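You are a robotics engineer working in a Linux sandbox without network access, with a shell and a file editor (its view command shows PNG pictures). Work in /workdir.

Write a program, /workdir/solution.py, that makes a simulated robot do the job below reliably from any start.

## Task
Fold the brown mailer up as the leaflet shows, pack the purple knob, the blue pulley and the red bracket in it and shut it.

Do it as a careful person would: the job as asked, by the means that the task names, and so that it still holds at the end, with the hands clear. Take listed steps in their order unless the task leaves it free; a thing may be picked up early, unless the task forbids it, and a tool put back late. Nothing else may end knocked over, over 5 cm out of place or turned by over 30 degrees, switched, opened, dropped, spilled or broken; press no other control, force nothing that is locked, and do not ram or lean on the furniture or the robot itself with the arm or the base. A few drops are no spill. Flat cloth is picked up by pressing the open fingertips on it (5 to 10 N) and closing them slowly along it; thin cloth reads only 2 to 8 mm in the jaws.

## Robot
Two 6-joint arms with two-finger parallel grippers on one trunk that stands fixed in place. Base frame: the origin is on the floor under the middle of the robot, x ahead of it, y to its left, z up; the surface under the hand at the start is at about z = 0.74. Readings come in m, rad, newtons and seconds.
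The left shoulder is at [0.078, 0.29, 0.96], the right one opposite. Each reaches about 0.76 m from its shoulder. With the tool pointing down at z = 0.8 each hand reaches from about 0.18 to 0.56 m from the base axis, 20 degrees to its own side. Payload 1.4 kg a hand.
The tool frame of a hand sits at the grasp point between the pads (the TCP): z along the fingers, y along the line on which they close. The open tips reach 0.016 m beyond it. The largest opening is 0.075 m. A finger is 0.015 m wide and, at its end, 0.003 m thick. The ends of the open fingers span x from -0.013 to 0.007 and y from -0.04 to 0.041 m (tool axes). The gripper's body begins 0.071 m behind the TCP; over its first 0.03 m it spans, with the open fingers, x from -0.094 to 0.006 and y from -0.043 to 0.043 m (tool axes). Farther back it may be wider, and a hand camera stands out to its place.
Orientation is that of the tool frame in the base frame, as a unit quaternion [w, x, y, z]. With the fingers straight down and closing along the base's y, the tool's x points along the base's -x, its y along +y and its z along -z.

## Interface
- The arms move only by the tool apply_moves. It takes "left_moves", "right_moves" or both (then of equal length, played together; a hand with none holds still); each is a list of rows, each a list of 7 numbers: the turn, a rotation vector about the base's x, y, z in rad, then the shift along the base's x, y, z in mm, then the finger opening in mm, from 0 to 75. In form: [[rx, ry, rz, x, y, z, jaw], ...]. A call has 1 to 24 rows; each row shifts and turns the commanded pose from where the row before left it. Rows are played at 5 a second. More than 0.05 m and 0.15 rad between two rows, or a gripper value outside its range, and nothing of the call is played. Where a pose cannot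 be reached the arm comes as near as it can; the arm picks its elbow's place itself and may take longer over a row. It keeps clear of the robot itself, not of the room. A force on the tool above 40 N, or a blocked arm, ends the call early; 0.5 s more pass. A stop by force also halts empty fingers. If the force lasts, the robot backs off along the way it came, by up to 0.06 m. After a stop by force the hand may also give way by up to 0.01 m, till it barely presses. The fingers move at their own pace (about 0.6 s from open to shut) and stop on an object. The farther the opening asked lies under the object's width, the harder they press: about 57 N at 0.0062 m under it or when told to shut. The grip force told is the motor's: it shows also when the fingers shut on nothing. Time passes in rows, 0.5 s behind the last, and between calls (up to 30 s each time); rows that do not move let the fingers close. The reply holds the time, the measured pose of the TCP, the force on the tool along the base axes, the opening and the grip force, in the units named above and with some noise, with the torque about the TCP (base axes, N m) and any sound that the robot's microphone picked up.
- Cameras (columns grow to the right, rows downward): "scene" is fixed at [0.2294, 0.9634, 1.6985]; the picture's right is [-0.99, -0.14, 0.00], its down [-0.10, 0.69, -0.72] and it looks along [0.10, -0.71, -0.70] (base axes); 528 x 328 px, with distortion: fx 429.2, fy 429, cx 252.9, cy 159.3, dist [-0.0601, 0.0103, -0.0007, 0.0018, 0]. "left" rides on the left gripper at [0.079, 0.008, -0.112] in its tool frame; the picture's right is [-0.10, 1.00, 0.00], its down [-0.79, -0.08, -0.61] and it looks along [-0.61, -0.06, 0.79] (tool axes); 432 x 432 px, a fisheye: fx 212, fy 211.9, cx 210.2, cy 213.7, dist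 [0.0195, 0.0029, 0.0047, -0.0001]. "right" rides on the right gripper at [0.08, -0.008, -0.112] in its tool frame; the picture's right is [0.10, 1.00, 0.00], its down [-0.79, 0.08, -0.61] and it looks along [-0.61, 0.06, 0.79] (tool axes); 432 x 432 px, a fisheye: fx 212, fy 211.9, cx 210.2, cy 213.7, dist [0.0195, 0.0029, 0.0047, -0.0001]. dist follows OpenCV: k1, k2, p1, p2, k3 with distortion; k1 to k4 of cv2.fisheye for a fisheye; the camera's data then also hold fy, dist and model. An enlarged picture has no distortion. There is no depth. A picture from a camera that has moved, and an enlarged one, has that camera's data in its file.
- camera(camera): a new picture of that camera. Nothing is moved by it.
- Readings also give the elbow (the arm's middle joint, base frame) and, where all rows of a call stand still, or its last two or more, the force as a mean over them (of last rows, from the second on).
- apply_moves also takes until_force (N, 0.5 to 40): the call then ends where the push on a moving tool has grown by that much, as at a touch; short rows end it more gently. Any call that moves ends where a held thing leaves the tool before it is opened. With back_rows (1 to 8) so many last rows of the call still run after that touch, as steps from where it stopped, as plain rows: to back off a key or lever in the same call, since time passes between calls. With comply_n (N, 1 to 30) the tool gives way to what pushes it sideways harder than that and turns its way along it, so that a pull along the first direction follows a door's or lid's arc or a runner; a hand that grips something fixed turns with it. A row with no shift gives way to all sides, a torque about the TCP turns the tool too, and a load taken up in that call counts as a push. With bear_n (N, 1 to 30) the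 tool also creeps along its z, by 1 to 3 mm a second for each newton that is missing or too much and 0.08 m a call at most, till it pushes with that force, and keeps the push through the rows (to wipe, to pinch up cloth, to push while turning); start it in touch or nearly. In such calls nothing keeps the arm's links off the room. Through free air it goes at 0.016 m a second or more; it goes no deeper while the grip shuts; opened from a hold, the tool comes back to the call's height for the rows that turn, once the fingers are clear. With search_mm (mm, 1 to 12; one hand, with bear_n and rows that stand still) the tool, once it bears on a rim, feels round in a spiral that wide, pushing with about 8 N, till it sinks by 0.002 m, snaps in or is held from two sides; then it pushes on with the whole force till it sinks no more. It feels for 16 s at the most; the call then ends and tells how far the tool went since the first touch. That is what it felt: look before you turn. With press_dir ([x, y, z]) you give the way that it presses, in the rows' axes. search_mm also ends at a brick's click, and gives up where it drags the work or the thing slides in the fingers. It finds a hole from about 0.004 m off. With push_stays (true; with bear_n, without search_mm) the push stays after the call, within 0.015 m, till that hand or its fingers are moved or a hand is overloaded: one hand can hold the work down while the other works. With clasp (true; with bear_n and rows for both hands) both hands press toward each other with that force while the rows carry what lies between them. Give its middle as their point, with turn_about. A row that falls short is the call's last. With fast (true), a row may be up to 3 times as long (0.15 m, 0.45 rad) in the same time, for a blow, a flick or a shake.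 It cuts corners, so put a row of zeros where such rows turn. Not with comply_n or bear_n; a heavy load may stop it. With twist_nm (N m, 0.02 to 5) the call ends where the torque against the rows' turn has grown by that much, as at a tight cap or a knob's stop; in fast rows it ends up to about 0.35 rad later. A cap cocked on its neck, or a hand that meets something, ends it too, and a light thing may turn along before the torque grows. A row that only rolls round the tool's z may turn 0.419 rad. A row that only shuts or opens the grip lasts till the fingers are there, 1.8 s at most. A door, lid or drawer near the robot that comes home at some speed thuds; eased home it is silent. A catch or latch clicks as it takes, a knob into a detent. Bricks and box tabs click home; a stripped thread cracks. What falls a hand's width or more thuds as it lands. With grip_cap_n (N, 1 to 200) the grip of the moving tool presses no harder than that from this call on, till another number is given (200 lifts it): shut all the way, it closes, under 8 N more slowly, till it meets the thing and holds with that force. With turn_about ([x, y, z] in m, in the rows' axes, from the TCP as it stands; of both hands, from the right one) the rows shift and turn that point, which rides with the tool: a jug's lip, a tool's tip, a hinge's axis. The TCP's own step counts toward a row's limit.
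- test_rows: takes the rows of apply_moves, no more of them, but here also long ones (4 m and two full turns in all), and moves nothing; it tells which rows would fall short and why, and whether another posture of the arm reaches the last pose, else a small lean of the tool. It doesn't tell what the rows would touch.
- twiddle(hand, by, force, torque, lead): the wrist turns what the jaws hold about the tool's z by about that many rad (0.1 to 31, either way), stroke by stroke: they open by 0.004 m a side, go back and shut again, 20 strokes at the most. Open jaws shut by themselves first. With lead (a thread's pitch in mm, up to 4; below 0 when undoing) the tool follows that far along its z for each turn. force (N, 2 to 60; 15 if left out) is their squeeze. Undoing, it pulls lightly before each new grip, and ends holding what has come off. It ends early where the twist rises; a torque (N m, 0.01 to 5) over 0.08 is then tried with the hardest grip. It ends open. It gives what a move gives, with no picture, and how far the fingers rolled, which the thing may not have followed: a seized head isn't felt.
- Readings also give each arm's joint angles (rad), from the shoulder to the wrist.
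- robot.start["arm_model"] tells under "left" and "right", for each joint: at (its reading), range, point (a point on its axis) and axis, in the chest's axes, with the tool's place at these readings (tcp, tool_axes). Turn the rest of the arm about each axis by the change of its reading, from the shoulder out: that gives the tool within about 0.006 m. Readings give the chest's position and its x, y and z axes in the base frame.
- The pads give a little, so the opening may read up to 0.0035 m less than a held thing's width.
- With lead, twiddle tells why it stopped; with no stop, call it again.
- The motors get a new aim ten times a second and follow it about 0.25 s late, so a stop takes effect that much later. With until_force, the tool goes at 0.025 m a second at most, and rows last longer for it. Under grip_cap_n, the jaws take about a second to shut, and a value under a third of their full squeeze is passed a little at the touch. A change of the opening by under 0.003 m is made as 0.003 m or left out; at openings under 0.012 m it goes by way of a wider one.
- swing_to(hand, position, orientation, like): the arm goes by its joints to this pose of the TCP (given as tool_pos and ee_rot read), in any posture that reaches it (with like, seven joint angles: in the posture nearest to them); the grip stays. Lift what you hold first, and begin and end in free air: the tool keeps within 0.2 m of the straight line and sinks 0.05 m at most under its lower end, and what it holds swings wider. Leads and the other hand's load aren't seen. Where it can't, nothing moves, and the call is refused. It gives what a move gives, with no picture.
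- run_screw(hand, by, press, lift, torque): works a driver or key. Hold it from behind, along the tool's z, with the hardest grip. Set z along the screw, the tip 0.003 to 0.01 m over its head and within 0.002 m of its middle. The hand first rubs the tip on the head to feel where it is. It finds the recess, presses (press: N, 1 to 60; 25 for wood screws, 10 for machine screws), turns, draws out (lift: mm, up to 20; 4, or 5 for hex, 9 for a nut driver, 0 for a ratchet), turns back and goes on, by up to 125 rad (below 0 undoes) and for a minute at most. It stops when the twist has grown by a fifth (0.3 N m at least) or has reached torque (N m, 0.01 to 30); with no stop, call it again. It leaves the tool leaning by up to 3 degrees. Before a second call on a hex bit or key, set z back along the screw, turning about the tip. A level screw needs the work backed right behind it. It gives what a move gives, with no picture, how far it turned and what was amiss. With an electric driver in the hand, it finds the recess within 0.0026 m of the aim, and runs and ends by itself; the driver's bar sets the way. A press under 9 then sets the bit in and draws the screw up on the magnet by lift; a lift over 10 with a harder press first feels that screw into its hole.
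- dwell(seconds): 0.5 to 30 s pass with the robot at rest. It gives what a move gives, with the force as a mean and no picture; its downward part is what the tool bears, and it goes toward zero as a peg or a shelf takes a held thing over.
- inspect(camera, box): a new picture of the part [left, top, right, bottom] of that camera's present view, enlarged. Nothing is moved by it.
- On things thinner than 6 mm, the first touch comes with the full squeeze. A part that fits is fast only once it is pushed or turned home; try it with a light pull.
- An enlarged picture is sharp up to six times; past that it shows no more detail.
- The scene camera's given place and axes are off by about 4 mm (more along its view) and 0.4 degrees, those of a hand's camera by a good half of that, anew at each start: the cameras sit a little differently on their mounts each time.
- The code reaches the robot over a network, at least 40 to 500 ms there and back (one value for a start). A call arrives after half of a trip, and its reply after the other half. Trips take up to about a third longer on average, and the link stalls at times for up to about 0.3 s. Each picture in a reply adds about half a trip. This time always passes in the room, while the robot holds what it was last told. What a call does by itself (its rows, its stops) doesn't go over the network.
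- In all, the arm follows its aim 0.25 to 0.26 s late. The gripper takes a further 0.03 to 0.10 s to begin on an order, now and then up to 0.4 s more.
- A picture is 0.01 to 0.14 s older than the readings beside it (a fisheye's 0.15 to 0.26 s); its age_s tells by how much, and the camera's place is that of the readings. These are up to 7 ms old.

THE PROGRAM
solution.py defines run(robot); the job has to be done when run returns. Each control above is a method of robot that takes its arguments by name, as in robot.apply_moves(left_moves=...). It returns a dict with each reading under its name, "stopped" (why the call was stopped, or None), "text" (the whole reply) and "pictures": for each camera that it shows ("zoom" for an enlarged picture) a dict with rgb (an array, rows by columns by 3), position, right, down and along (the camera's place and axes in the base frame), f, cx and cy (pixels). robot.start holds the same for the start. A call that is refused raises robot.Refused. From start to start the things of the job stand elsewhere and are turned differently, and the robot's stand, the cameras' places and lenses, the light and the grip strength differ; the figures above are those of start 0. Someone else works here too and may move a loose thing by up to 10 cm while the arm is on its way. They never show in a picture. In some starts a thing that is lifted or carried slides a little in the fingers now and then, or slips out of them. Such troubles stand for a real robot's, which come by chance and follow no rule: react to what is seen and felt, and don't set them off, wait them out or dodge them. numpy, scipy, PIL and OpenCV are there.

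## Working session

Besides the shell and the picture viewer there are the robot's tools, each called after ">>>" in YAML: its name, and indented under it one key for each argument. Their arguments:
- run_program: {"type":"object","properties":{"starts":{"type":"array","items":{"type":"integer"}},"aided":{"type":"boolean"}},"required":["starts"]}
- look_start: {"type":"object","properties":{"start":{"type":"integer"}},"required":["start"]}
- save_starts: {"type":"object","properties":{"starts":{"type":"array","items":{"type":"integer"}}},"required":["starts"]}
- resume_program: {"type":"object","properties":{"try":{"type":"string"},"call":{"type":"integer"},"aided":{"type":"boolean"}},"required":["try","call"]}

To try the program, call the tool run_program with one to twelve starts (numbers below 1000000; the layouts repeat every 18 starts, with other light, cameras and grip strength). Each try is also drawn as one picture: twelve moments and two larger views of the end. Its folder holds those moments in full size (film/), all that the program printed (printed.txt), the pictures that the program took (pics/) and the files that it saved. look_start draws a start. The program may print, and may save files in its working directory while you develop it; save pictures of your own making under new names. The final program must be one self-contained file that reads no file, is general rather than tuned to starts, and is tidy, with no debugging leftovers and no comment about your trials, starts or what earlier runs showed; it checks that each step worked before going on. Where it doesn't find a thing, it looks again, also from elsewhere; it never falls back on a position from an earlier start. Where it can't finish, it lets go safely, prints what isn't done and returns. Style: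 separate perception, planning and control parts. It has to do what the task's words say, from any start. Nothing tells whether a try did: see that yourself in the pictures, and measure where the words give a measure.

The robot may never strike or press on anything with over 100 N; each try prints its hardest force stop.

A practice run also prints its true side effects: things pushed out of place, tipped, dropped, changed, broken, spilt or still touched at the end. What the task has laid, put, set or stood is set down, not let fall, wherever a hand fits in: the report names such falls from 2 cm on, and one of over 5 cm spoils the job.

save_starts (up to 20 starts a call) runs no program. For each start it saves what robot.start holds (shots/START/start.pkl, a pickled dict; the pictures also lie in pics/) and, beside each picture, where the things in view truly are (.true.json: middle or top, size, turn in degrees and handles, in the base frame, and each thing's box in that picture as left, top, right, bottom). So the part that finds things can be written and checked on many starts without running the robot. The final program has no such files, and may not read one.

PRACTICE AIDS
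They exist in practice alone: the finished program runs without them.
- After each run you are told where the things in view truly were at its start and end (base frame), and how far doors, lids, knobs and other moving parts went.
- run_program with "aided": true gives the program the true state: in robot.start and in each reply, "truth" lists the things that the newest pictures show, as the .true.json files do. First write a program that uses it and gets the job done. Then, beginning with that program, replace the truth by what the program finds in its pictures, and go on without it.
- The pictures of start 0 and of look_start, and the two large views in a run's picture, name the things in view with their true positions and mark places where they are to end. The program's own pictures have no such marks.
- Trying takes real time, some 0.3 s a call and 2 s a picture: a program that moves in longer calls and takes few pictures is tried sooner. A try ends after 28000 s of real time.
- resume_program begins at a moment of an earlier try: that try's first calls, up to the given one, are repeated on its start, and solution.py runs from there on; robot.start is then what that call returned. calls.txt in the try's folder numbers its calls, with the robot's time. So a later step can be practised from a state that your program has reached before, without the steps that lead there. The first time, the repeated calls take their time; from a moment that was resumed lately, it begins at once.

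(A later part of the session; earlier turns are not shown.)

>>> run_program:
  starts: [5415,7215,1815,698523,9015,10815,495030,1812,795244,310,308]
  aided: true

```text
start 5415: the program ran to its end; ended at 258 s after 176 calls; force stops 0; side effects: mailer front is still touched; picture: runs/097_start5415/film.png
truly, at the start (base frame, m): brown mailer middle [0.252, 0.252, 0.741], turned -72.0 degrees; purple knob middle [0.203, 0.532, 0.75], turned 65.0 degrees; brown mailer inside top [0.256, 0.253, 0.743], turned -72.0 degrees; blue pulley middle [0.42, 0.09, 0.75], turned 65.0 degrees; red bracket middle [0.35, -0.079, 0.75], turned 15.0 degrees; brown mailer right inner wall middle [0.31, 0.069, 0.741], turned to 0.0 degrees (shut 90.0, open 0.0); brown mailer left outer wall middle [0.213, 0.373, 0.741], turned to 0.0 degrees (shut 90.0, open 0.0); brown mailer back wall middle [0.338, 0.279, 0.741], turned to -0.0 degrees (shut 90.0, open 0.0); brown mailer right wall top middle [0.301, 0.1, 0.741], turned to 0.0 degrees (shut 90.0, open 0.0); brown mailer left back ear middle [0.3, 0.396, 0.741], turned to 0.0 degrees (shut 90.0, open 0.0); brown mailer right front ear middle [0.204, 0.108, 0.741], turned to -0.0 degrees (shut 90.0, open 0.0); brown mailer right outer wall middle [0.291, 0.13, 0.741], turned to 0.0 degrees (shut 90.0, open 0.0); brown mailer left wall top middle [0.203, 0.404, 0.741], turned to 0.0 degrees (shut 90.0, open 0.0); brown mailer front wall middle [0.166, 0.224, 0.741], turned to 0.0 degrees (shut 90.0, open 0.0); brown mailer left front ear middle [0.13, 0.341, 0.741], turned to -0.0 degrees (shut 90.0, open 0.0); brown mailer left inner wall middle [0.194, 0.435, 0.741], turned to 0.0 degrees (shut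 90.0, open 0.0)
truly, at the end (base frame, m): brown mailer middle [0.401, 0.107, 0.742], turned -91.0 degrees; purple knob middle [0.606, 0.289, 0.75], turned 85.0 degrees; brown mailer inside top [0.405, 0.107, 0.743], turned -91.0 degrees; blue pulley middle [0.329, 0.468, 0.75], turned 124.0 degrees; brown mailer left front ear middle [0.34, 0.23, 0.769], turned to -0.8 degrees (shut 90.0, open 0.0); brown mailer front wall middle [0.338, 0.108, 0.77], turned to 86.9 degrees (shut 90.0, open 0.0); brown mailer right lid wing middle [0.471, -0.002, 0.861], turned to -3.3 degrees (shut 90.0, open 0.0); brown mailer left outer wall middle [0.403, 0.235, 0.742], turned to 0.9 degrees (shut 90.0, open 0.0); brown mailer left wall top middle [0.404, 0.267, 0.742], turned to 0.3 degrees (shut 90.0, open 0.0); brown mailer right back ear middle [0.473, -0.014, 0.769], turned to -21.9 degrees (shut 90.0, open 0.0); brown mailer left inner wall middle [0.404, 0.299, 0.743], turned to 0.1 degrees (shut 90.0, open 0.0); crank middle [0.506, -0.003, 0.766], turned 135.0 degrees; brown mailer left back ear middle [0.477, 0.226, 0.768], turned to -21.9 degrees (shut 90.0, open 0.0); brown mailer back wall middle [0.465, 0.106, 0.771], turned to 85.5 degrees (shut 90.0, open 0.0); spacer tube middle [0.57, -0.066, 0.763], turned -45.0 degrees; brown mailer left lid wing middle [0.474, 0.214, 0.861], turned to 0.1 degrees (shut 90.0, open 0.0)
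truly, parts that move: brown mailer right inner wall turns from 90 (shut) to 0 (open) degrees: 0 at the start, 0 to 5 on the way, 5 at the end; brown mailer left outer wall turns from 90 (shut) to 0 (open) degrees: 0 at the start, 0 to 0.9 on the way, 0.9 at the end; brown mailer back wall turns from 90 (shut) to 0 (open) degrees: -0 at the start, -0 to 151.9 on the way, 85.5 at the end; brown mailer right wall top turns from 90 (shut) to 0 (open) degrees: 0 at the start, 0 to 7 on the way, 7 at the end; brown mailer left back ear turns from 90 (shut) to 0 (open) degrees: 0 at the start, -43.6 to 0 on the way, -21.9 at the end; brown mailer right front ear turns from 90 (shut) to 0 (open) degrees: -0 at the start, -0 to -0 on the way, 0 at the end; brown mailer right outer wall turns from 90 (shut) to 0 (open) degrees: 0 at the start, 0 to 2.3 on the way, 2.3 at the end; brown mailer left wall top turns from 90 (shut) to 0 (open) degrees: 0 at the start, 0 to 0.3 on the way, 0.3 at the end
t 258.2 calls 176 cpu 20

start 7215: the program ran to its end; ended at 283 s after 176 calls; force stops 0; side effects: mailer front is still touched; picture: runs/097_start7215/film.png
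truly, at the start (base frame, m): brown mailer middle [0.252, 0.252, 0.741], turned -72.0 degrees; purple knob middle [0.203, 0.532, 0.75], turned 65.0 degrees; brown mailer inside top [0.256, 0.253, 0.743], turned -72.0 degrees; blue pulley middle [0.42, 0.09, 0.75], turned 65.0 degrees; red bracket middle [0.35, -0.079, 0.75], turned 15.0 degrees; brown mailer right inner wall middle [0.31, 0.069, 0.741], turned to 0.0 degrees (shut 90.0, open 0.0); brown mailer right wall top middle [0.301, 0.1, 0.741], turned to 0.0 degrees (shut 90.0, open 0.0); brown mailer right front ear middle [0.204, 0.108, 0.741], turned to -0.0 degrees (shut 90.0, open 0.0); brown mailer right outer wall middle [0.291, 0.13, 0.741], turned to 0.0 degrees (shut 90.0, open 0.0); brown mailer back wall middle [0.338, 0.279, 0.741], turned to -0.0 degrees (shut 90.0, open 0.0); brown mailer right back ear middle [0.374, 0.163, 0.741], turned to 0.0 degrees (shut 90.0, open 0.0); brown mailer left outer wall middle [0.213, 0.373, 0.741], turned to 0.0 degrees (shut 90.0, open 0.0); brown mailer left back ear middle [0.3, 0.396, 0.741], turned to 0.0 degrees (shut 90.0, open 0.0); brown mailer front wall middle [0.166, 0.224, 0.741], turned to 0.0 degrees (shut 90.0, open 0.0); brown mailer left wall top middle [0.203, 0.404, 0.741], turned to 0.0 degrees (shut 90.0, open 0.0); brown mailer left front ear middle [0.13, 0.341, 0.741], turned to -0.0 degrees (shut 90.0, open 0.0)
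truly, at the end (base frame, m): brown mailer middle [0.397, 0.125, 0.742], turned -95.0 degrees; purple knob middle [0.599, 0.286, 0.75], turned 64.0 degrees; brown mailer inside top [0.401, 0.124, 0.743], turned -95.0 degrees; blue pulley middle [0.314, 0.476, 0.75], turned 124.0 degrees; brown mailer left front ear middle [0.344, 0.252, 0.769], turned to -1.3 degrees (shut 90.0, open 0.0); brown mailer front wall middle [0.334, 0.13, 0.77], turned to 86.4 degrees (shut 90.0, open 0.0); brown mailer right lid wing middle [0.459, 0.011, 0.86], turned to -3.2 degrees (shut 90.0, open 0.0); brown mailer left outer wall middle [0.408, 0.252, 0.742], turned to 0.9 degrees (shut 90.0, open 0.0); brown mailer left wall top middle [0.411, 0.284, 0.742], turned to 1.3 degrees (shut 90.0, open 0.0); brown mailer right back ear middle [0.459, -0.002, 0.769], turned to -17.6 degrees (shut 90.0, open 0.0); crank middle [0.506, -0.003, 0.766], turned 135.0 degrees; brown mailer back wall middle [0.461, 0.119, 0.771], turned to 86.1 degrees (shut 90.0, open 0.0); brown mailer left back ear middle [0.478, 0.24, 0.769], turned to -14.5 degrees (shut 90.0, open 0.0); brown mailer left inner wall middle [0.414, 0.316, 0.744], turned to 1.3 degrees (shut 90.0, open 0.0); spacer tube middle [0.57, -0.066, 0.763], turned -45.0 degrees; brown mailer left lid wing middle [0.476, 0.227, 0.861], turned to 0.1 degrees (shut 90.0, open 0.0)
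truly, parts that move: brown mailer right inner wall turns from 90 (shut) to 0 (open) degrees: 0 at the start, 0 to 0 on the way, -0 at the end; brown mailer right wall top turns from 90 (shut) to 0 (open) degrees: 0 at the start, 0 to 0 on the way, 0 at the end; brown mailer right front ear turns from 90 (shut) to 0 (open) degrees: -0 at the start, -0 to 0.1 on the way, 0.1 at the end; brown mailer right outer wall turns from 90 (shut) to 0 (open) degrees: 0 at the start, 0 to 1.7 on the way, 0.5 at the end; brown mailer back wall turns from 90 (shut) to 0 (open) degrees: -0 at the start, -0 to 149.9 on the way, 86.1 at the end; brown mailer right back ear turns from 90 (shut) to 0 (open) degrees: 0 at the start, -35.8 to 0 on the way, -17.6 at the end; brown mailer left outer wall turns from 90 (shut) to 0 (open) degrees: 0 at the start, 0 to 2.3 on the way, 0.9 at the end; brown mailer left back ear turns from 90 (shut) to 0 (open) degrees: 0 at the start, -35.8 to 0 on the way, -14.5 at the end
t 283.1 calls 176 cpu 18

start 1815: the program ran to its end; ended at 211 s after 156 calls; force stops 0; side effects: mailer front is still touched; picture: runs/097_start1815/film.png
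truly, at the start (base frame, m): brown mailer middle [0.252, 0.252, 0.741], turned -72.0 degrees; purple knob middle [0.203, 0.532, 0.75], turned 65.0 degrees; brown mailer inside top [0.256, 0.253, 0.743], turned -72.0 degrees; blue pulley middle [0.42, 0.09, 0.75], turned 65.0 degrees; red bracket middle [0.35, -0.079, 0.75], turned 15.0 degrees; brown mailer right inner wall middle [0.31, 0.069, 0.741], turned to 0.0 degrees (shut 90.0, open 0.0); brown mailer right wall top middle [0.301, 0.1, 0.741], turned to 0.0 degrees (shut 90.0, open 0.0); brown mailer right outer wall middle [0.291, 0.13, 0.741], turned to 0.0 degrees (shut 90.0, open 0.0); brown mailer right front ear middle [0.204, 0.108, 0.741], turned to -0.0 degrees (shut 90.0, open 0.0); brown mailer back wall middle [0.338, 0.279, 0.741], turned to -0.0 degrees (shut 90.0, open 0.0); brown mailer right back ear middle [0.374, 0.163, 0.741], turned to 0.0 degrees (shut 90.0, open 0.0); brown mailer left outer wall middle [0.213, 0.373, 0.741], turned to 0.0 degrees (shut 90.0, open 0.0); brown mailer left back ear middle [0.3, 0.396, 0.741], turned to 0.0 degrees (shut 90.0, open 0.0); brown mailer front wall middle [0.166, 0.224, 0.741], turned to 0.0 degrees (shut 90.0, open 0.0); brown mailer left wall top middle [0.203, 0.404, 0.741], turned to 0.0 degrees (shut 90.0, open 0.0); brown mailer lid middle [0.423, 0.306, 0.741], turned to -0.0 degrees (shut 90.0, open 0.0)
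truly, at the end (base frame, m): brown mailer middle [0.389, 0.102, 0.741], turned -96.0 degrees; purple knob middle [0.597, 0.288, 0.75], turned 65.0 degrees; brown mailer inside top [0.392, 0.102, 0.743], turned -96.0 degrees; blue pulley middle [0.338, 0.463, 0.75], turned 124.0 degrees; brown mailer left front ear middle [0.339, 0.231, 0.769], turned to -1.3 degrees (shut 90.0, open 0.0); brown mailer front wall middle [0.326, 0.109, 0.77], turned to 87.5 degrees (shut 90.0, open 0.0); brown mailer right lid wing middle [0.448, -0.014, 0.86], turned to -2.8 degrees (shut 90.0, open 0.0); brown mailer left outer wall middle [0.403, 0.229, 0.742], turned to 0.8 degrees (shut 90.0, open 0.0); brown mailer left wall top middle [0.406, 0.261, 0.742], turned to 1.3 degrees (shut 90.0, open 0.0); brown mailer right back ear middle [0.445, -0.026, 0.769], turned to -13.2 degrees (shut 90.0, open 0.0); brown mailer left inner wall middle [0.41, 0.293, 0.744], turned to 1.3 degrees (shut 90.0, open 0.0); brown mailer left back ear middle [0.472, 0.215, 0.769], turned to -13.2 degrees (shut 90.0, open 0.0); brown mailer back wall middle [0.452, 0.095, 0.771], turned to 85.1 degrees (shut 90.0, open 0.0); crank middle [0.506, -0.003, 0.766], turned 135.0 degrees; brown mailer left lid wing middle [0.471, 0.202, 0.86], turned to 0.1 degrees (shut 90.0, open 0.0); bearing plate middle [0.523, -0.141, 0.744], turned -45.0 degrees
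truly, parts that move: brown mailer right inner wall turns from 90 (shut) to 0 (open) degrees: 0 at the start, 0 to 0.1 on the way, 0.1 at the end; brown mailer right wall top turns from 90 (shut) to 0 (open) degrees: 0 at the start, 0 to 0.3 on the way, 0.3 at the end; brown mailer right outer wall turns from 90 (shut) to 0 (open) degrees: 0 at the start, 0 to 3.1 on the way, 0.4 at the end; brown mailer right front ear turns from 90 (shut) to 0 (open) degrees: -0 at the start, -0 to 1.4 on the way, 1.4 at the end; brown mailer back wall turns from 90 (shut) to 0 (open) degrees: -0 at the start, -0 to 148.2 on the way, 85.1 at the end; brown mailer right back ear turns from 90 (shut) to 0 (open) degrees: 0 at the start, -28.3 to 0 on the way, -13.2 at the end; brown mailer left outer wall turns from 90 (shut) to 0 (open) degrees: 0 at the start, 0 to 1.7 on the way, 0.8 at the end; brown mailer left back ear turns from 90 (shut) to 0 (open) degrees: 0 at the start, -28.3 to 0.1 on the way, -13.2 at the end
t 211.3 calls 156 cpu 16

start 698523: the program ran to its end; ended at 290 s after 196 calls; force stops 0; side effects: mailer front is still touched; picture: runs/097_start698523/film.png
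truly, at the start (base frame, m): brown mailer middle [0.252, 0.252, 0.741], turned -72.0 degrees; purple knob middle [0.203, 0.532, 0.75], turned 65.0 degrees; brown mailer inside top [0.256, 0.253, 0.743], turned -72.0 degrees; blue pulley middle [0.42, 0.09, 0.75], turned 65.0 degrees; red bracket middle [0.35, -0.079, 0.75], turned 15.0 degrees; brown mailer right inner wall middle [0.31, 0.069, 0.741], turned to 0.0 degrees (shut 90.0, open 0.0); brown mailer left back ear middle [0.3, 0.396, 0.741], turned to 0.0 degrees (shut 90.0, open 0.0); brown mailer right wall top middle [0.301, 0.1, 0.741], turned to 0.0 degrees (shut 90.0, open 0.0); brown mailer left outer wall middle [0.213, 0.373, 0.741], turned to 0.0 degrees (shut 90.0, open 0.0); brown mailer left wall top middle [0.203, 0.404, 0.741], turned to 0.0 degrees (shut 90.0, open 0.0); brown mailer right outer wall middle [0.291, 0.13, 0.741], turned to 0.0 degrees (shut 90.0, open 0.0); brown mailer right front ear middle [0.204, 0.108, 0.741], turned to -0.0 degrees (shut 90.0, open 0.0); brown mailer left inner wall middle [0.194, 0.435, 0.741], turned to 0.0 degrees (shut 90.0, open 0.0); brown mailer left lid wing middle [0.391, 0.41, 0.741], turned to 0.0 degrees (shut 90.0, open 0.0); brown mailer back wall middle [0.338, 0.279, 0.741], turned to -0.0 degrees (shut 90.0, open 0.0); mailer leaflet middle [0.479, 0.54, 0.873], turned -28.0 degrees
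truly, at the end (base frame, m): brown mailer middle [0.399, 0.168, 0.742], turned -95.0 degrees; purple knob middle [0.605, 0.283, 0.75], turned 64.0 degrees; brown mailer inside top [0.403, 0.168, 0.743], turned -95.0 degrees; blue pulley middle [0.338, 0.478, 0.75], turned 124.0 degrees; brown mailer left front ear middle [0.347, 0.296, 0.769], turned to -1.4 degrees (shut 90.0, open 0.0); brown mailer front wall middle [0.337, 0.174, 0.77], turned to 87.1 degrees (shut 90.0, open 0.0); brown mailer right lid wing middle [0.463, 0.054, 0.86], turned to -3.1 degrees (shut 90.0, open 0.0); brown mailer left outer wall middle [0.41, 0.295, 0.742], turned to 0.9 degrees (shut 90.0, open 0.0); brown mailer left wall top middle [0.413, 0.328, 0.743], turned to 1.3 degrees (shut 90.0, open 0.0); crank middle [0.506, -0.003, 0.766], turned 135.0 degrees; brown mailer right back ear middle [0.463, 0.042, 0.768], turned to -23.9 degrees (shut 90.0, open 0.0); brown mailer left inner wall middle [0.416, 0.359, 0.744], turned to 1.3 degrees (shut 90.0, open 0.0); brown mailer back wall middle [0.463, 0.163, 0.771], turned to 85.1 degrees (shut 90.0, open 0.0); brown mailer left back ear middle [0.482, 0.283, 0.768], turned to -18.2 degrees (shut 90.0, open 0.0); spool pinion middle [0.546, 0.057, 0.774], turned -45.0 degrees; brown mailer left lid wing middle [0.481, 0.27, 0.86], turned to 0.1 degrees (shut 90.0, open 0.0)
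truly, parts that move: brown mailer right inner wall turns from 90 (shut) to 0 (open) degrees: 0 at the start, 0 to 0 on the way, -0 at the end; brown mailer left back ear turns from 90 (shut) to 0 (open) degrees: 0 at the start, -47.1 to 0.2 on the way, -18.2 at the end; brown mailer right wall top turns from 90 (shut) to 0 (open) degrees: 0 at the start, 0 to 0 on the way, -0 at the end; brown mailer left outer wall turns from 90 (shut) to 0 (open) degrees: 0 at the start, 0 to 2.3 on the way, 0.9 at the end; brown mailer left wall top turns from 90 (shut) to 0 (open) degrees: 0 at the start, 0 to 1.7 on the way, 1.3 at the end; brown mailer right outer wall turns from 90 (shut) to 0 (open) degrees: 0 at the start, 0 to 0.4 on the way, 0.4 at the end; brown mailer right front ear turns from 90 (shut) to 0 (open) degrees: -0 at the start, -0 to -0 on the way, -0 at the end; brown mailer left inner wall turns from 90 (shut) to 0 (open) degrees: 0 at the start, 0 to 1.3 on the way, 1.3 at the end
t 290.1 calls 196 cpu 22

start 9015: the program ran to its end; ended at 332 s after 240 calls; force stops 0; side effects: none; picture: runs/097_start9015/film.png
truly, at the start (base frame, m): brown mailer middle [0.252, 0.252, 0.741], turned -72.0 degrees; purple knob middle [0.203, 0.532, 0.75], turned 65.0 degrees; brown mailer inside top [0.256, 0.253, 0.743], turned -72.0 degrees; blue pulley middle [0.42, 0.09, 0.75], turned 65.0 degrees; red bracket middle [0.35, -0.079, 0.75], turned 15.0 degrees; brown mailer back wall middle [0.338, 0.279, 0.741], turned to -0.0 degrees (shut 90.0, open 0.0); brown mailer right inner wall middle [0.31, 0.069, 0.741], turned to 0.0 degrees (shut 90.0, open 0.0); brown mailer left back ear middle [0.3, 0.396, 0.741], turned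 to 0.0 degrees (shut 90.0, open 0.0); brown mailer right wall top middle [0.301, 0.1, 0.741], turned to 0.0 degrees (shut 90.0, open 0.0); brown mailer left outer wall middle [0.213, 0.373, 0.741], turned to 0.0 degrees (shut 90.0, open 0.0); brown mailer right front ear middle [0.204, 0.108, 0.741], turned to -0.0 degrees (shut 90.0, open 0.0); brown mailer right outer wall middle [0.291, 0.13, 0.741], turned to 0.0 degrees (shut 90.0, open 0.0); brown mailer lid middle [0.423, 0.306, 0.741], turned to -0.0 degrees (shut 90.0, open 0.0); brown mailer left wall top middle [0.203, 0.404, 0.741], turned to 0.0 degrees (shut 90.0, open 0.0); brown mailer left lid wing middle [0.391, 0.41, 0.741], turned to 0.0 degrees (shut 90.0, open 0.0); brown mailer left inner wall middle [0.194, 0.435, 0.741], turned to 0.0 degrees (shut 90.0, open 0.0)
truly, at the end (base frame, m): brown mailer middle [0.431, 0.109, 0.741], turned -134.0 degrees; purple knob middle [0.586, 0.317, 0.75], turned 125.0 degrees; brown mailer inside top [0.434, 0.107, 0.743], turned -134.0 degrees; blue pulley middle [0.645, 0.24, 0.75], turned 46.0 degrees; brown mailer right lid wing middle [0.434, -0.044, 0.851], turned to -3.5 degrees (shut 90.0, open 0.0); brown mailer tuck flap middle [0.532, 0.012, 0.929], turned to 0.0 degrees (shut 90.0, open 0.0); brown mailer lid middle [0.508, 0.036, 0.85], turned to -1.8 degrees (shut 90.0, open 0.0); brown mailer right back ear middle [0.402, -0.032, 0.765], turned to -10.9 degrees (shut 90.0, open 0.0); brown mailer right wall top middle [0.32, -0.006, 0.742], turned to 0.6 degrees (shut 90.0, open 0.0); brown mailer right inner wall middle [0.298, -0.029, 0.743], turned to 0.4 degrees (shut 90.0, open 0.0); brown mailer right outer wall middle [0.343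, 0.017, 0.742], turned to 0.5 degrees (shut 90.0, open 0.0); brown mailer front wall middle [0.365, 0.172, 0.742], turned to 0.8 degrees (shut 90.0, open 0.0); brown mailer left front ear middle [0.45, 0.259, 0.742], turned to 0.0 degrees (shut 90.0, open 0.0); brown mailer back wall middle [0.483, 0.059, 0.769], turned to 68.3 degrees (shut 90.0, open 0.0); crank middle [0.506, -0.003, 0.766], turned 135.0 degrees; brown mailer left lid wing middle [0.583, 0.114, 0.852], turned to 0.1 degrees (shut 90.0, open 0.0)
truly, parts that move: brown mailer back wall turns from 90 (shut) to 0 (open) degrees: -0 at the start, -0 to 148.9 on the way, 68.3 at the end; brown mailer right inner wall turns from 90 (shut) to 0 (open) degrees: 0 at the start, 0 to 0.4 on the way, 0.4 at the end; brown mailer left back ear turns from 90 (shut) to 0 (open) degrees: 0 at the start, -31.4 to 0.1 on the way, -17.6 at the end; brown mailer right wall top turns from 90 (shut) to 0 (open) degrees: 0 at the start, 0 to 0.7 on the way, 0.6 at the end; brown mailer left outer wall turns from 90 (shut) to 0 (open) degrees: 0 at the start, 0 to 0.5 on the way, 0.1 at the end; brown mailer right front ear turns from 90 (shut) to 0 (open) degrees: -0 at the start, -0 to 1.4 on the way, 0.8 at the end; brown mailer right outer wall turns from 90 (shut) to 0 (open) degrees: 0 at the start, 0 to 1.6 on the way, 0.5 at the end; brown mailer lid turns from 90 (shut) to 0 (open) degrees: -0 at the start, -4.7 to 5.8 on the way, -1.8 at the end
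While folding the front wall: the mailer is not to be made out
While folding the front wall: the mailer is not to be made out
While folding the front wall: the mailer is not to be made out
While folding the front wall: the mailer is not to be made out
t 331.7 calls 240 cpu 30

start 10815: the program ran to its end; ended at 213 s after 158 calls; force stops 0; side effects: mailer front is still touched; picture: runs/097_start10815/film.png
truly, at the start (base frame, m): brown mailer middle [0.252, 0.252, 0.741], turned -72.0 degrees; purple knob middle [0.203, 0.532, 0.75], turned 65.0 degrees; brown mailer inside top [0.256, 0.253, 0.743], turned -72.0 degrees; blue pulley middle [0.42, 0.09, 0.75], turned 65.0 degrees; red bracket middle [0.35, -0.079, 0.75], turned 15.0 degrees; brown mailer right inner wall middle [0.31, 0.069, 0.741], turned to 0.0 degrees (shut 90.0, open 0.0); brown mailer right wall top middle [0.301, 0.1, 0.741], turned to 0.0 degrees (shut 90.0, open 0.0); brown mailer right front ear middle [0.204, 0.108, 0.741], turned to -0.0 degrees (shut 90.0, open 0.0); brown mailer right outer wall middle [0.291, 0.13, 0.741], turned to 0.0 degrees (shut 90.0, open 0.0); brown mailer back wall middle [0.338, 0.279, 0.741], turned to -0.0 degrees (shut 90.0, open 0.0); brown mailer left outer wall middle [0.213, 0.373, 0.741], turned to 0.0 degrees (shut 90.0, open 0.0); brown mailer left back ear middle [0.3, 0.396, 0.741], turned to 0.0 degrees (shut 90.0, open 0.0); brown mailer left wall top middle [0.203, 0.404, 0.741], turned to 0.0 degrees (shut 90.0, open 0.0); brown mailer front wall middle [0.166, 0.224, 0.741], turned to 0.0 degrees (shut 90.0, open 0.0); brown mailer right back ear middle [0.374, 0.163, 0.741], turned to 0.0 degrees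 (shut 90.0, open 0.0); brown mailer left front ear middle [0.13, 0.341, 0.741], turned to -0.0 degrees (shut 90.0, open 0.0)
truly, at the end (base frame, m): brown mailer middle [0.392, 0.125, 0.742], turned -95.0 degrees; purple knob middle [0.593, 0.303, 0.75], turned 62.0 degrees; brown mailer inside top [0.396, 0.125, 0.743], turned -95.0 degrees; blue pulley middle [0.291, 0.493, 0.75], turned 125.0 degrees; brown mailer left front ear middle [0.339, 0.252, 0.769], turned to -1.4 degrees (shut 90.0, open 0.0); brown mailer front wall middle [0.329, 0.13, 0.77], turned to 86.6 degrees (shut 90.0, open 0.0); brown mailer right lid wing middle [0.454, 0.011, 0.86], turned to -3.2 degrees (shut 90.0, open 0.0); brown mailer left outer wall middle [0.403, 0.252, 0.742], turned to 0.9 degrees (shut 90.0, open 0.0); brown mailer left wall top middle [0.406, 0.284, 0.743], turned to 1.3 degrees (shut 90.0, open 0.0); brown mailer right back ear middle [0.455, -0.001, 0.768], turned to -22.0 degrees (shut 90.0, open 0.0); crank middle [0.506, -0.003, 0.766], turned 135.0 degrees; brown mailer back wall middle [0.455, 0.119, 0.771], turned to 86.1 degrees (shut 90.0, open 0.0); brown mailer left inner wall middle [0.408, 0.316, 0.744], turned to 1.3 degrees (shut 90.0, open 0.0); brown mailer left back ear middle [0.475, 0.239, 0.769], turned to -19.5 degrees (shut 90.0, open 0.0); brown mailer left lid wing middle [0.471, 0.227, 0.861], turned to 0.1 degrees (shut 90.0, open 0.0); spacer tube middle [0.57, -0.066, 0.763], turned -45.0 degrees
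truly, parts that move: brown mailer right inner wall turns from 90 (shut) to 0 (open) degrees: 0 at the start, 0 to 0 on the way, -0 at the end; brown mailer right wall top turns from 90 (shut) to 0 (open) degrees: 0 at the start, 0 to 0 on the way, 0 at the end; brown mailer right front ear turns from 90 (shut) to 0 (open) degrees: -0 at the start, -0 to 0.1 on the way, 0.1 at the end; brown mailer right outer wall turns from 90 (shut) to 0 (open) degrees: 0 at the start, 0 to 1.8 on the way, 0.5 at the end; brown mailer back wall turns from 90 (shut) to 0 (open) degrees: -0 at the start, -0 to 152.1 on the way, 86.1 at the end; brown mailer left outer wall turns from 90 (shut) to 0 (open) degrees: 0 at the start, 0 to 1.9 on the way, 0.9 at the end; brown mailer left back ear turns from 90 (shut) to 0 (open) degrees: 0 at the start, -44.5 to 0 on the way, -19.5 at the end; brown mailer left wall top turns from 90 (shut) to 0 (open) degrees: 0 at the start, 0 to 1.3 on the way, 1.3 at the end
t 213.1 calls 158 cpu 17

start 495030: the program ran to its end; ended at 199 s after 139 calls; force stops 0; side effects: mailer front is still touched; picture: runs/097_start495030/film.png
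truly, at the start (base frame, m): brown mailer middle [0.355, -0.009, 0.741], turned -53.0 degrees; purple knob middle [0.619, 0.214, 0.75], turned -129.0 degrees; brown mailer inside top [0.358, -0.007, 0.743], turned -53.0 degrees; blue pulley middle [0.28, -0.224, 0.75], turned 66.0 degrees; red bracket middle [0.534, -0.237, 0.75], turned -96.0 degrees; brown mailer right front ear middle [0.356, -0.16, 0.741], turned to -0.0 degrees (shut 90.0, open 0.0); crank middle [0.356, -0.36, 0.766], turned 90.0 degrees; spool pinion middle [0.426, -0.346, 0.774], turned -90.0 degrees; brown mailer right wall top middle [0.45, -0.137, 0.741], turned to 0.0 degrees (shut 90.0, open 0.0); brown mailer right outer wall middle [0.431, -0.111, 0.741], turned to 0.0 degrees (shut 90.0, open 0.0); brown mailer right inner wall middle [0.469, -0.163, 0.741], turned to 0.0 degrees (shut 90.0, open 0.0); brown mailer left outer wall middle [0.279, 0.093, 0.741], turned to 0.0 degrees (shut 90.0, open 0.0); brown mailer left wall top middle [0.26, 0.119, 0.741], turned to 0.0 degrees (shut 90.0, open 0.0); brown mailer front wall middle [0.283, -0.063, 0.741], turned to 0.0 degrees (shut 90.0, open 0.0); brown mailer left inner wall middle [0.241, 0.145, 0.741], turned to 0.0 degrees (shut 90.0, open 0.0); brown mailer left front ear middle [0.21, 0.036, 0.741], turned to -0.0 degrees (shut 90.0, open 0.0)
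truly, at the end (base frame, m): brown mailer middle [0.393, 0.022, 0.741], turned -92.0 degrees; purple knob middle [0.619, 0.214, 0.75], turned -129.0 degrees; brown mailer inside top [0.397, 0.021, 0.743], turned -92.0 degrees; blue pulley middle [0.273, -0.31, 0.75], turned 46.0 degrees; brown mailer left front ear middle [0.334, 0.145, 0.769], turned to 1.1 degrees (shut 90.0, open 0.0); brown mailer front wall middle [0.33, 0.023, 0.77], turned to 87.6 degrees (shut 90.0, open 0.0); brown mailer right lid wing middle [0.465, -0.089, 0.86], turned to -3.5 degrees (shut 90.0, open 0.0); brown mailer left outer wall middle [0.396, 0.149, 0.742], turned to 0.8 degrees (shut 90.0, open 0.0); brown mailer left wall top middle [0.397, 0.181, 0.742], turned to 0.3 degrees (shut 90.0, open 0.0); brown mailer right back ear middle [0.46, -0.102, 0.768], turned to -13.0 degrees (shut 90.0, open 0.0); brown mailer left inner wall middle [0.398, 0.213, 0.743], turned to 0.1 degrees (shut 90.0, open 0.0); brown mailer left back ear middle [0.467, 0.141, 0.768], turned to -13.0 degrees (shut 90.0, open 0.0); brown mailer back wall middle [0.457, 0.02, 0.771], turned to 84.3 degrees (shut 90.0, open 0.0); brown mailer left lid wing middle [0.47, 0.128, 0.86], turned to 0.1 degrees (shut 90.0, open 0.0); brown mailer lid middle [0.467, 0.02, 0.859], turned to -0.5 degrees (shut 90.0, open 0.0); brown mailer right inner wall middle [0.388, -0.17, 0.742], turned to -0.0 degrees (shut 90.0, open 0.0)
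truly, parts that move: brown mailer right front ear turns from 90 (shut) to 0 (open) degrees: -0 at the start, -0 to 0.5 on the way, 0.5 at the end; brown mailer right wall top turns from 90 (shut) to 0 (open) degrees: 0 at the start, 0 to 0 on the way, -0 at the end; brown mailer right outer wall turns from 90 (shut) to 0 (open) degrees: 0 at the start, 0 to 0.6 on the way, 0.5 at the end; brown mailer right inner wall turns from 90 (shut) to 0 (open) degrees: 0 at the start, 0 to 0 on the way, -0 at the end; brown mailer left outer wall turns from 90 (shut) to 0 (open) degrees: 0 at the start, 0 to 0.9 on the way, 0.8 at the end; brown mailer left wall top turns from 90 (shut) to 0 (open) degrees: 0 at the start, 0 to 0.3 on the way, 0.3 at the end; brown mailer front wall turns from 90 (shut) to 0 (open) degrees: 0 at the start, 0 to 87.6 on the way, 87.6 at the end; brown mailer left inner wall turns from 90 (shut) to 0 (open) degrees: 0 at the start, 0 to 0.1 on the way, 0.1 at the end
t 199.3 calls 139 cpu 8

start 1812: the program ran to its end; ended at 199 s after 139 calls; force stops 0; side effects: mailer front is still touched; picture: runs/097_start1812/film.png
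truly, at the start (base frame, m): brown mailer middle [0.355, -0.009, 0.741], turned -53.0 degrees; purple knob middle [0.619, 0.214, 0.75], turned -129.0 degrees; brown mailer inside top [0.358, -0.007, 0.743], turned -53.0 degrees; blue pulley middle [0.28, -0.224, 0.75], turned 66.0 degrees; red bracket middle [0.534, -0.237, 0.75], turned -96.0 degrees; brown mailer right front ear middle [0.356, -0.16, 0.741], turned to -0.0 degrees (shut 90.0, open 0.0); brown mailer left outer wall middle [0.279, 0.093, 0.741], turned to 0.0 degrees (shut 90.0, open 0.0); brown mailer left back ear middle [0.354, 0.142, 0.741], turned to 0.0 degrees (shut 90.0, open 0.0); brown mailer left wall top middle [0.26, 0.119, 0.741], turned to 0.0 degrees (shut 90.0, open 0.0); brown mailer left inner wall middle [0.241, 0.145, 0.741], turned to 0.0 degrees (shut 90.0, open 0.0); brown mailer back wall middle [0.428, 0.045, 0.741], turned to -0.0 degrees (shut 90.0, open 0.0); brown mailer right wall top middle [0.45, -0.137, 0.741], turned to 0.0 degrees (shut 90.0, open 0.0); brown mailer right outer wall middle [0.431, -0.111, 0.741], turned to 0.0 degrees (shut 90.0, open 0.0); brown mailer left front ear middle [0.21, 0.036, 0.741], turned to -0.0 degrees (shut 90.0, open 0.0); crank middle [0.356, -0.36, 0.766], turned 90.0 degrees; brown mailer right inner wall middle [0.469, -0.163, 0.741], turned to 0.0 degrees (shut 90.0, open 0.0)
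truly, at the end (base frame, m): brown mailer middle [0.394, 0.023, 0.742], turned -91.0 degrees; purple knob middle [0.619, 0.214, 0.75], turned -129.0 degrees; brown mailer inside top [0.398, 0.023, 0.743], turned -91.0 degrees; blue pulley middle [0.491, -0.321, 0.75], turned 147.0 degrees; red bracket middle [0.572, -0.243, 0.75], turned -92.0 degrees; brown mailer left front ear middle [0.335, 0.147, 0.769], turned to 1.0 degrees (shut 90.0, open 0.0); brown mailer front wall middle [0.331, 0.025, 0.77], turned to 87.1 degrees (shut 90.0, open 0.0); brown mailer right lid wing middle [0.466, -0.087, 0.86], turned to -3.7 degrees (shut 90.0, open 0.0); brown mailer left outer wall middle [0.397, 0.151, 0.742], turned to 0.9 degrees (shut 90.0, open 0.0); brown mailer left wall top middle [0.398, 0.183, 0.742], turned to 0.2 degrees (shut 90.0, open 0.0); brown mailer right back ear middle [0.462, -0.1, 0.769], turned to -13.2 degrees (shut 90.0, open 0.0); brown mailer left inner wall middle [0.399, 0.215, 0.743], turned to 0.1 degrees (shut 90.0, open 0.0); brown mailer left back ear middle [0.468, 0.143, 0.768], turned to -13.3 degrees (shut 90.0, open 0.0); brown mailer back wall middle [0.459, 0.022, 0.771], turned to 84.5 degrees (shut 90.0, open 0.0); brown mailer left lid wing middle [0.47, 0.13, 0.86], turned to 0.1 degrees (shut 90.0, open 0.0); brown mailer lid middle [0.467, 0.022, 0.859], turned to -0.1 degrees (shut 90.0, open 0.0)
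truly, parts that move: brown mailer right front ear turns from 90 (shut) to 0 (open) degrees: -0 at the start, -0 to 1.1 on the way, 1.1 at the end; brown mailer left outer wall turns from 90 (shut) to 0 (open) degrees: 0 at the start, 0 to 0.9 on the way, 0.9 at the end; brown mailer left back ear turns from 90 (shut) to 0 (open) degrees: 0 at the start, -27.9 to 0 on the way, -13.3 at the end; brown mailer left wall top turns from 90 (shut) to 0 (open) degrees: 0 at the start, 0 to 0.2 on the way, 0.2 at the end; brown mailer left inner wall turns from 90 (shut) to 0 (open) degrees: 0 at the start, 0 to 0.1 on the way, 0.1 at the end; brown mailer back wall turns from 90 (shut) to 0 (open) degrees: -0 at the start, -0 to 148 on the way, 84.5 at the end; brown mailer right wall top turns from 90 (shut) to 0 (open) degrees: 0 at the start, 0 to 0 on the way, 0 at the end; brown mailer right outer wall turns from 90 (shut) to 0 (open) degrees: 0 at the start, 0 to 1.2 on the way, 0.7 at the end
t 199.3 calls 139 cpu 8

start 795244: the program ran to its end; ended at 180 s after 139 calls; force stops 0; side effects: mailer front is still touched; picture: runs/097_start795244/film.png
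truly, at the start (base frame, m): brown mailer middle [0.32, -0.01, 0.741], turned -71.0 degrees; purple knob middle [0.521, 0.238, 0.75], turned -118.0 degrees; brown mailer inside top [0.324, -0.009, 0.743], turned -71.0 degrees; blue pulley middle [0.534, -0.234, 0.75], turned 15.0 degrees; red bracket middle [0.287, -0.295, 0.75], turned 56.0 degrees; brown mailer left outer wall middle [0.278, 0.11, 0.741], turned to 0.0 degrees (shut 90.0, open 0.0); brown mailer left wall top middle [0.267, 0.141, 0.741], turned to 0.0 degrees (shut 90.0, open 0.0); brown mailer left front ear middle [0.195, 0.076, 0.741], turned to -0.0 degrees (shut 90.0, open 0.0); brown mailer left inner wall middle [0.257, 0.171, 0.741], turned to 0.0 degrees (shut 90.0, open 0.0); brown mailer left back ear middle [0.364, 0.135, 0.741], turned to 0.0 degrees (shut 90.0, open 0.0); brown mailer front wall middle [0.235, -0.04, 0.741], turned to 0.0 degrees (shut 90.0, open 0.0); brown mailer right front ear middle [0.276, -0.155, 0.741], turned to -0.0 degrees (shut 90.0, open 0.0); brown mailer back wall middle [0.406, 0.02, 0.741], turned to -0.0 degrees (shut 90.0, open 0.0); brown mailer right outer wall middle [0.362, -0.13, 0.741], turned to 0.0 degrees (shut 90.0, open 0.0); brown mailer right wall top middle [0.373, -0.161, 0.741], turned to 0.0 degrees (shut 90.0, open 0.0); brown mailer right inner wall middle [0.383, -0.191, 0.741], turned to 0.0 degrees (shut 90.0, open 0.0)
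truly, at the end (base frame, m): brown mailer middle [0.389, 0.034, 0.742], turned -92.0 degrees; purple knob middle [0.57, 0.229, 0.75], turned -117.0 degrees; brown mailer inside top [0.393, 0.034, 0.743], turned -92.0 degrees; brown mailer left front ear middle [0.329, 0.158, 0.769], turned to -0.7 degrees (shut 90.0, open 0.0); brown mailer front wall middle [0.326, 0.036, 0.77], turned to 87.5 degrees (shut 90.0, open 0.0); brown mailer right lid wing middle [0.461, -0.076, 0.86], turned to -4.7 degrees (shut 90.0, open 0.0); brown mailer left outer wall middle [0.393, 0.162, 0.742], turned to 0.8 degrees (shut 90.0, open 0.0); brown mailer left wall top middle [0.394, 0.194, 0.742], turned to 0.2 degrees (shut 90.0, open 0.0); brown mailer right back ear middle [0.456, -0.089, 0.768], turned to -13.4 degrees (shut 90.0, open 0.0); brown mailer left inner wall middle [0.394, 0.226, 0.743], turned to 0.1 degrees (shut 90.0, open 0.0); brown mailer left back ear middle [0.463, 0.154, 0.768], turned to -13.4 degrees (shut 90.0, open 0.0); brown mailer back wall middle [0.453, 0.032, 0.771], turned to 84.1 degrees (shut 90.0, open 0.0); brown mailer left lid wing middle [0.465, 0.14, 0.86], turned to 0.1 degrees (shut 90.0, open 0.0); brown mailer right inner wall middle [0.383, -0.157, 0.743], turned to -0.0 degrees (shut 90.0, open 0.0); brown mailer right wall top middle [0.384, -0.126, 0.742], turned to 0.0 degrees (shut 90.0, open 0.0); brown mailer lid middle [0.462, 0.032, 0.859], turned to 0.6 degrees (shut 90.0, open 0.0)
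truly, parts that move: brown mailer left outer wall turns from 90 (shut) to 0 (open) degrees: 0 at the start, 0 to 1 on the way, 0.8 at the end; brown mailer left wall top turns from 90 (shut) to 0 (open) degrees: 0 at the start, 0 to 0.2 on the way, 0.2 at the end; brown mailer left front ear turns from 90 (shut) to 0 (open) degrees: -0 at the start, -0.7 to -0 on the way, -0.7 at the end; brown mailer left inner wall turns from 90 (shut) to 0 (open) degrees: 0 at the start, 0 to 0.1 on the way, 0.1 at the end; brown mailer left back ear turns from 90 (shut) to 0 (open) degrees: 0 at the start, -28.5 to 0 on the way, -13.4 at the end; brown mailer front wall turns from 90 (shut) to 0 (open) degrees: 0 at the start, 0 to 87.5 on the way, 87.5 at the end; brown mailer right front ear turns from 90 (shut) to 0 (open) degrees: -0 at the start, -0 to 1 on the way, 1 at the end; brown mailer back wall turns from 90 (shut) to 0 (open) degrees: -0 at the start, -0 to 148.2 on the way, 84.1 at the end
t 180.2 calls 139 cpu 7

start 310: the program ran to its end; ended at 198 s after 121 calls; force stops 0; side effects: mailer front is still touched; picture: runs/097_start310/film.png
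truly, at the start (base frame, m): brown mailer middle [0.32, -0.01, 0.741], turned -71.0 degrees; purple knob middle [0.521, 0.238, 0.75], turned -118.0 degrees; brown mailer inside top [0.324, -0.009, 0.743], turned -71.0 degrees; blue pulley middle [0.534, -0.234, 0.75], turned 15.0 degrees; red bracket middle [0.287, -0.295, 0.75], turned 56.0 degrees; brown mailer right inner wall middle [0.383, -0.191, 0.741], turned to 0.0 degrees (shut 90.0, open 0.0); brown mailer right wall top middle [0.373, -0.161, 0.741], turned to 0.0 degrees (shut 90.0, open 0.0); brown mailer right front ear middle [0.276, -0.155, 0.741], turned to -0.0 degrees (shut 90.0, open 0.0); brown mailer right outer wall middle [0.362, -0.13, 0.741], turned to 0.0 degrees (shut 90.0, open 0.0); crank middle [0.356, -0.36, 0.766], turned 90.0 degrees; spool pinion middle [0.426, -0.346, 0.774], turned -90.0 degrees; brown mailer left outer wall middle [0.278, 0.11, 0.741], turned to 0.0 degrees (shut 90.0, open 0.0); brown mailer left wall top middle [0.267, 0.141, 0.741], turned to 0.0 degrees (shut 90.0, open 0.0); brown mailer left front ear middle [0.195, 0.076, 0.741], turned to -0.0 degrees (shut 90.0, open 0.0); brown mailer right back ear middle [0.445, -0.096, 0.741], turned to 0.0 degrees (shut 90.0, open 0.0); brown mailer left inner wall middle [0.257, 0.171, 0.741], turned to 0.0 degrees (shut 90.0, open 0.0)
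truly, at the end (base frame, m): brown mailer middle [0.38, 0.026, 0.742], turned -92.0 degrees; purple knob middle [0.562, 0.236, 0.75], turned -118.0 degrees; brown mailer inside top [0.384, 0.026, 0.743], turned -92.0 degrees; blue pulley middle [0.534, -0.234, 0.75], turned 15.0 degrees; red bracket middle [0.287, -0.295, 0.75], turned 56.0 degrees; brown mailer left front ear middle [0.322, 0.151, 0.769], turned to 0.1 degrees (shut 90.0, open 0.0); brown mailer front wall middle [0.317, 0.029, 0.77], turned to 87.4 degrees (shut 90.0, open 0.0); brown mailer right lid wing middle [0.45, -0.085, 0.86], turned to -4.3 degrees (shut 90.0, open 0.0); brown mailer left outer wall middle [0.385, 0.154, 0.742], turned to 0.9 degrees (shut 90.0, open 0.0); brown mailer left wall top middle [0.386, 0.186, 0.742], turned to 0.1 degrees (shut 90.0, open 0.0); brown mailer right back ear middle [0.446, -0.098, 0.769], turned to -13.0 degrees (shut 90.0, open 0.0); brown mailer left inner wall middle [0.387, 0.218, 0.743], turned to 0.1 degrees (shut 90.0, open 0.0); brown mailer left back ear middle [0.455, 0.145, 0.768], turned to -13.0 degrees (shut 90.0, open 0.0); brown mailer back wall middle [0.444, 0.024, 0.771], turned to 84.4 degrees (shut 90.0, open 0.0); brown mailer left lid wing middle [0.457, 0.132, 0.86], turned to 0.1 degrees (shut 90.0, open 0.0); brown mailer right inner wall middle [0.373, -0.165, 0.743], turned to -0.0 degrees (shut 90.0, open 0.0)
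truly, parts that move: brown mailer right inner wall turns from 90 (shut) to 0 (open) degrees: 0 at the start, 0 to 0 on the way, -0 at the end; brown mailer right wall top turns from 90 (shut) to 0 (open) degrees: 0 at the start, 0 to 0 on the way, 0 at the end; brown mailer right front ear turns from 90 (shut) to 0 (open) degrees: -0 at the start, -0 to 1 on the way, 1 at the end; brown mailer right outer wall turns from 90 (shut) to 0 (open) degrees: 0 at the start, 0 to 0.8 on the way, 0.6 at the end; brown mailer left outer wall turns from 90 (shut) to 0 (open) degrees: 0 at the start, 0 to 0.9 on the way, 0.9 at the end; brown mailer left wall top turns from 90 (shut) to 0 (open) degrees: 0 at the start, 0 to 0.1 on the way, 0.1 at the end; brown mailer left front ear turns from 90 (shut) to 0 (open) degrees: -0 at the start, -0 to 0.4 on the way, 0.1 at the end; brown mailer right back ear turns from 90 (shut) to 0 (open) degrees: 0 at the start, -27.8 to 0 on the way, -13 at the end
t 197.4 calls 121 cpu 6

start 308: the program ran to its end; ended at 223 s after 154 calls; force stops 0; side effects: mailer front is still touched; picture: runs/097_start308/film.png
truly, at the start (base frame, m): brown mailer middle [0.334, -0.041, 0.741], turned -107.0 degrees; purple knob middle [0.512, 0.137, 0.75], turned -25.0 degrees; brown mailer inside top [0.337, -0.042, 0.743], turned -107.0 degrees; blue pulley middle [0.494, -0.355, 0.75], turned 173.0 degrees; red bracket middle [0.346, -0.38, 0.75], turned 149.0 degrees; brown mailer front wall middle [0.248, -0.014, 0.741], turned to 0.0 degrees (shut 90.0, open 0.0); brown mailer left front ear middle [0.285, 0.103, 0.741], turned to -0.0 degrees (shut 90.0, open 0.0); brown mailer left outer wall middle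 [0.372, 0.081, 0.741], turned to 0.0 degrees (shut 90.0, open 0.0); brown mailer left wall top middle [0.381, 0.112, 0.741], turned to 0.0 degrees (shut 90.0, open 0.0); brown mailer right front ear middle [0.212, -0.131, 0.741], turned to -0.0 degrees (shut 90.0, open 0.0); brown mailer back wall middle [0.42, -0.068, 0.741], turned to -0.0 degrees (shut 90.0, open 0.0); brown mailer left inner wall middle [0.391, 0.142, 0.741], turned to 0.0 degrees (shut 90.0, open 0.0); brown mailer right outer wall middle [0.296, -0.162, 0.741], turned to 0.0 degrees (shut 90.0, open 0.0); brown mailer left back ear middle [0.455, 0.049, 0.741], turned to 0.0 degrees (shut 90.0, open 0.0); brown mailer right inner wall middle [0.276, -0.224, 0.741], turned to 0.0 degrees (shut 90.0, open 0.0); brown mailer right wall top middle [0.286, -0.193, 0.741], turned to 0.0 degrees (shut 90.0, open 0.0)
truly, at the end (base frame, m): brown mailer middle [0.394, -0.029, 0.741], turned -91.0 degrees; purple knob middle [0.569, 0.136, 0.75], turned -45.0 degrees; brown mailer inside top [0.398, -0.029, 0.743], turned -91.0 degrees; blue pulley middle [0.557, -0.361, 0.75], turned -146.0 degrees; red bracket middle [0.294, -0.401, 0.75], turned -123.0 degrees; brown mailer left front ear middle [0.334, 0.095, 0.769], turned to 0.0 degrees (shut 90.0, open 0.0); brown mailer front wall middle [0.332, -0.028, 0.77], turned to 87.7 degrees (shut 90.0, open 0.0); brown mailer right lid wing middle [0.468, -0.138, 0.86], turned to -4.1 degrees (shut 90.0, open 0.0); brown mailer left outer wall middle [0.397, 0.099, 0.742], turned to 0.9 degrees (shut 90.0, open 0.0); brown mailer left wall top middle [0.397, 0.131, 0.742], turned to 0.0 degrees (shut 90.0, open 0.0); brown mailer right back ear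 middle [0.463, -0.151, 0.768], turned to -13.8 degrees (shut 90.0, open 0.0); brown mailer left inner wall middle [0.398, 0.163, 0.743], turned to 0.0 degrees (shut 90.0, open 0.0); brown mailer left back ear middle [0.467, 0.091, 0.768], turned to -13.8 degrees (shut 90.0, open 0.0); brown mailer back wall middle [0.459, -0.03, 0.771], turned to 83.8 degrees (shut 90.0, open 0.0); brown mailer left lid wing middle [0.47, 0.078, 0.86], turned to 0.0 degrees (shut 90.0, open 0.0); brown mailer lid middle [0.468, -0.03, 0.859], turned to 0.6 degrees (shut 90.0, open 0.0)
truly, parts that move: brown mailer front wall turns from 90 (shut) to 0 (open) degrees: 0 at the start, 0 to 87.7 on the way, 87.7 at the end; brown mailer left front ear turns from 90 (shut) to 0 (open) degrees: -0 at the start, -0 to 0.2 on the way, 0 at the end; brown mailer left outer wall turns from 90 (shut) to 0 (open) degrees: 0 at the start, 0 to 0.9 on the way, 0.9 at the end; brown mailer left wall top turns from 90 (shut) to 0 (open) degrees: 0 at the start, 0 to 0 on the way, 0 at the end; brown mailer right front ear turns from 90 (shut) to 0 (open) degrees: -0 at the start, -0 to 2 on the way, 1.4 at the end; brown mailer back wall turns from 90 (shut) to 0 (open) degrees: -0 at the start, -0 to 148.4 on the way, 83.8 at the end; brown mailer left inner wall turns from 90 (shut) to 0 (open) degrees: 0 at the start, 0 to 0 on the way, 0 at the end; brown mailer right outer wall turns from 90 (shut) to 0 (open) degrees: 0 at the start, 0 to 2.3 on the way, 0.6 at the end
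t 223.1 calls 154 cpu 11
```

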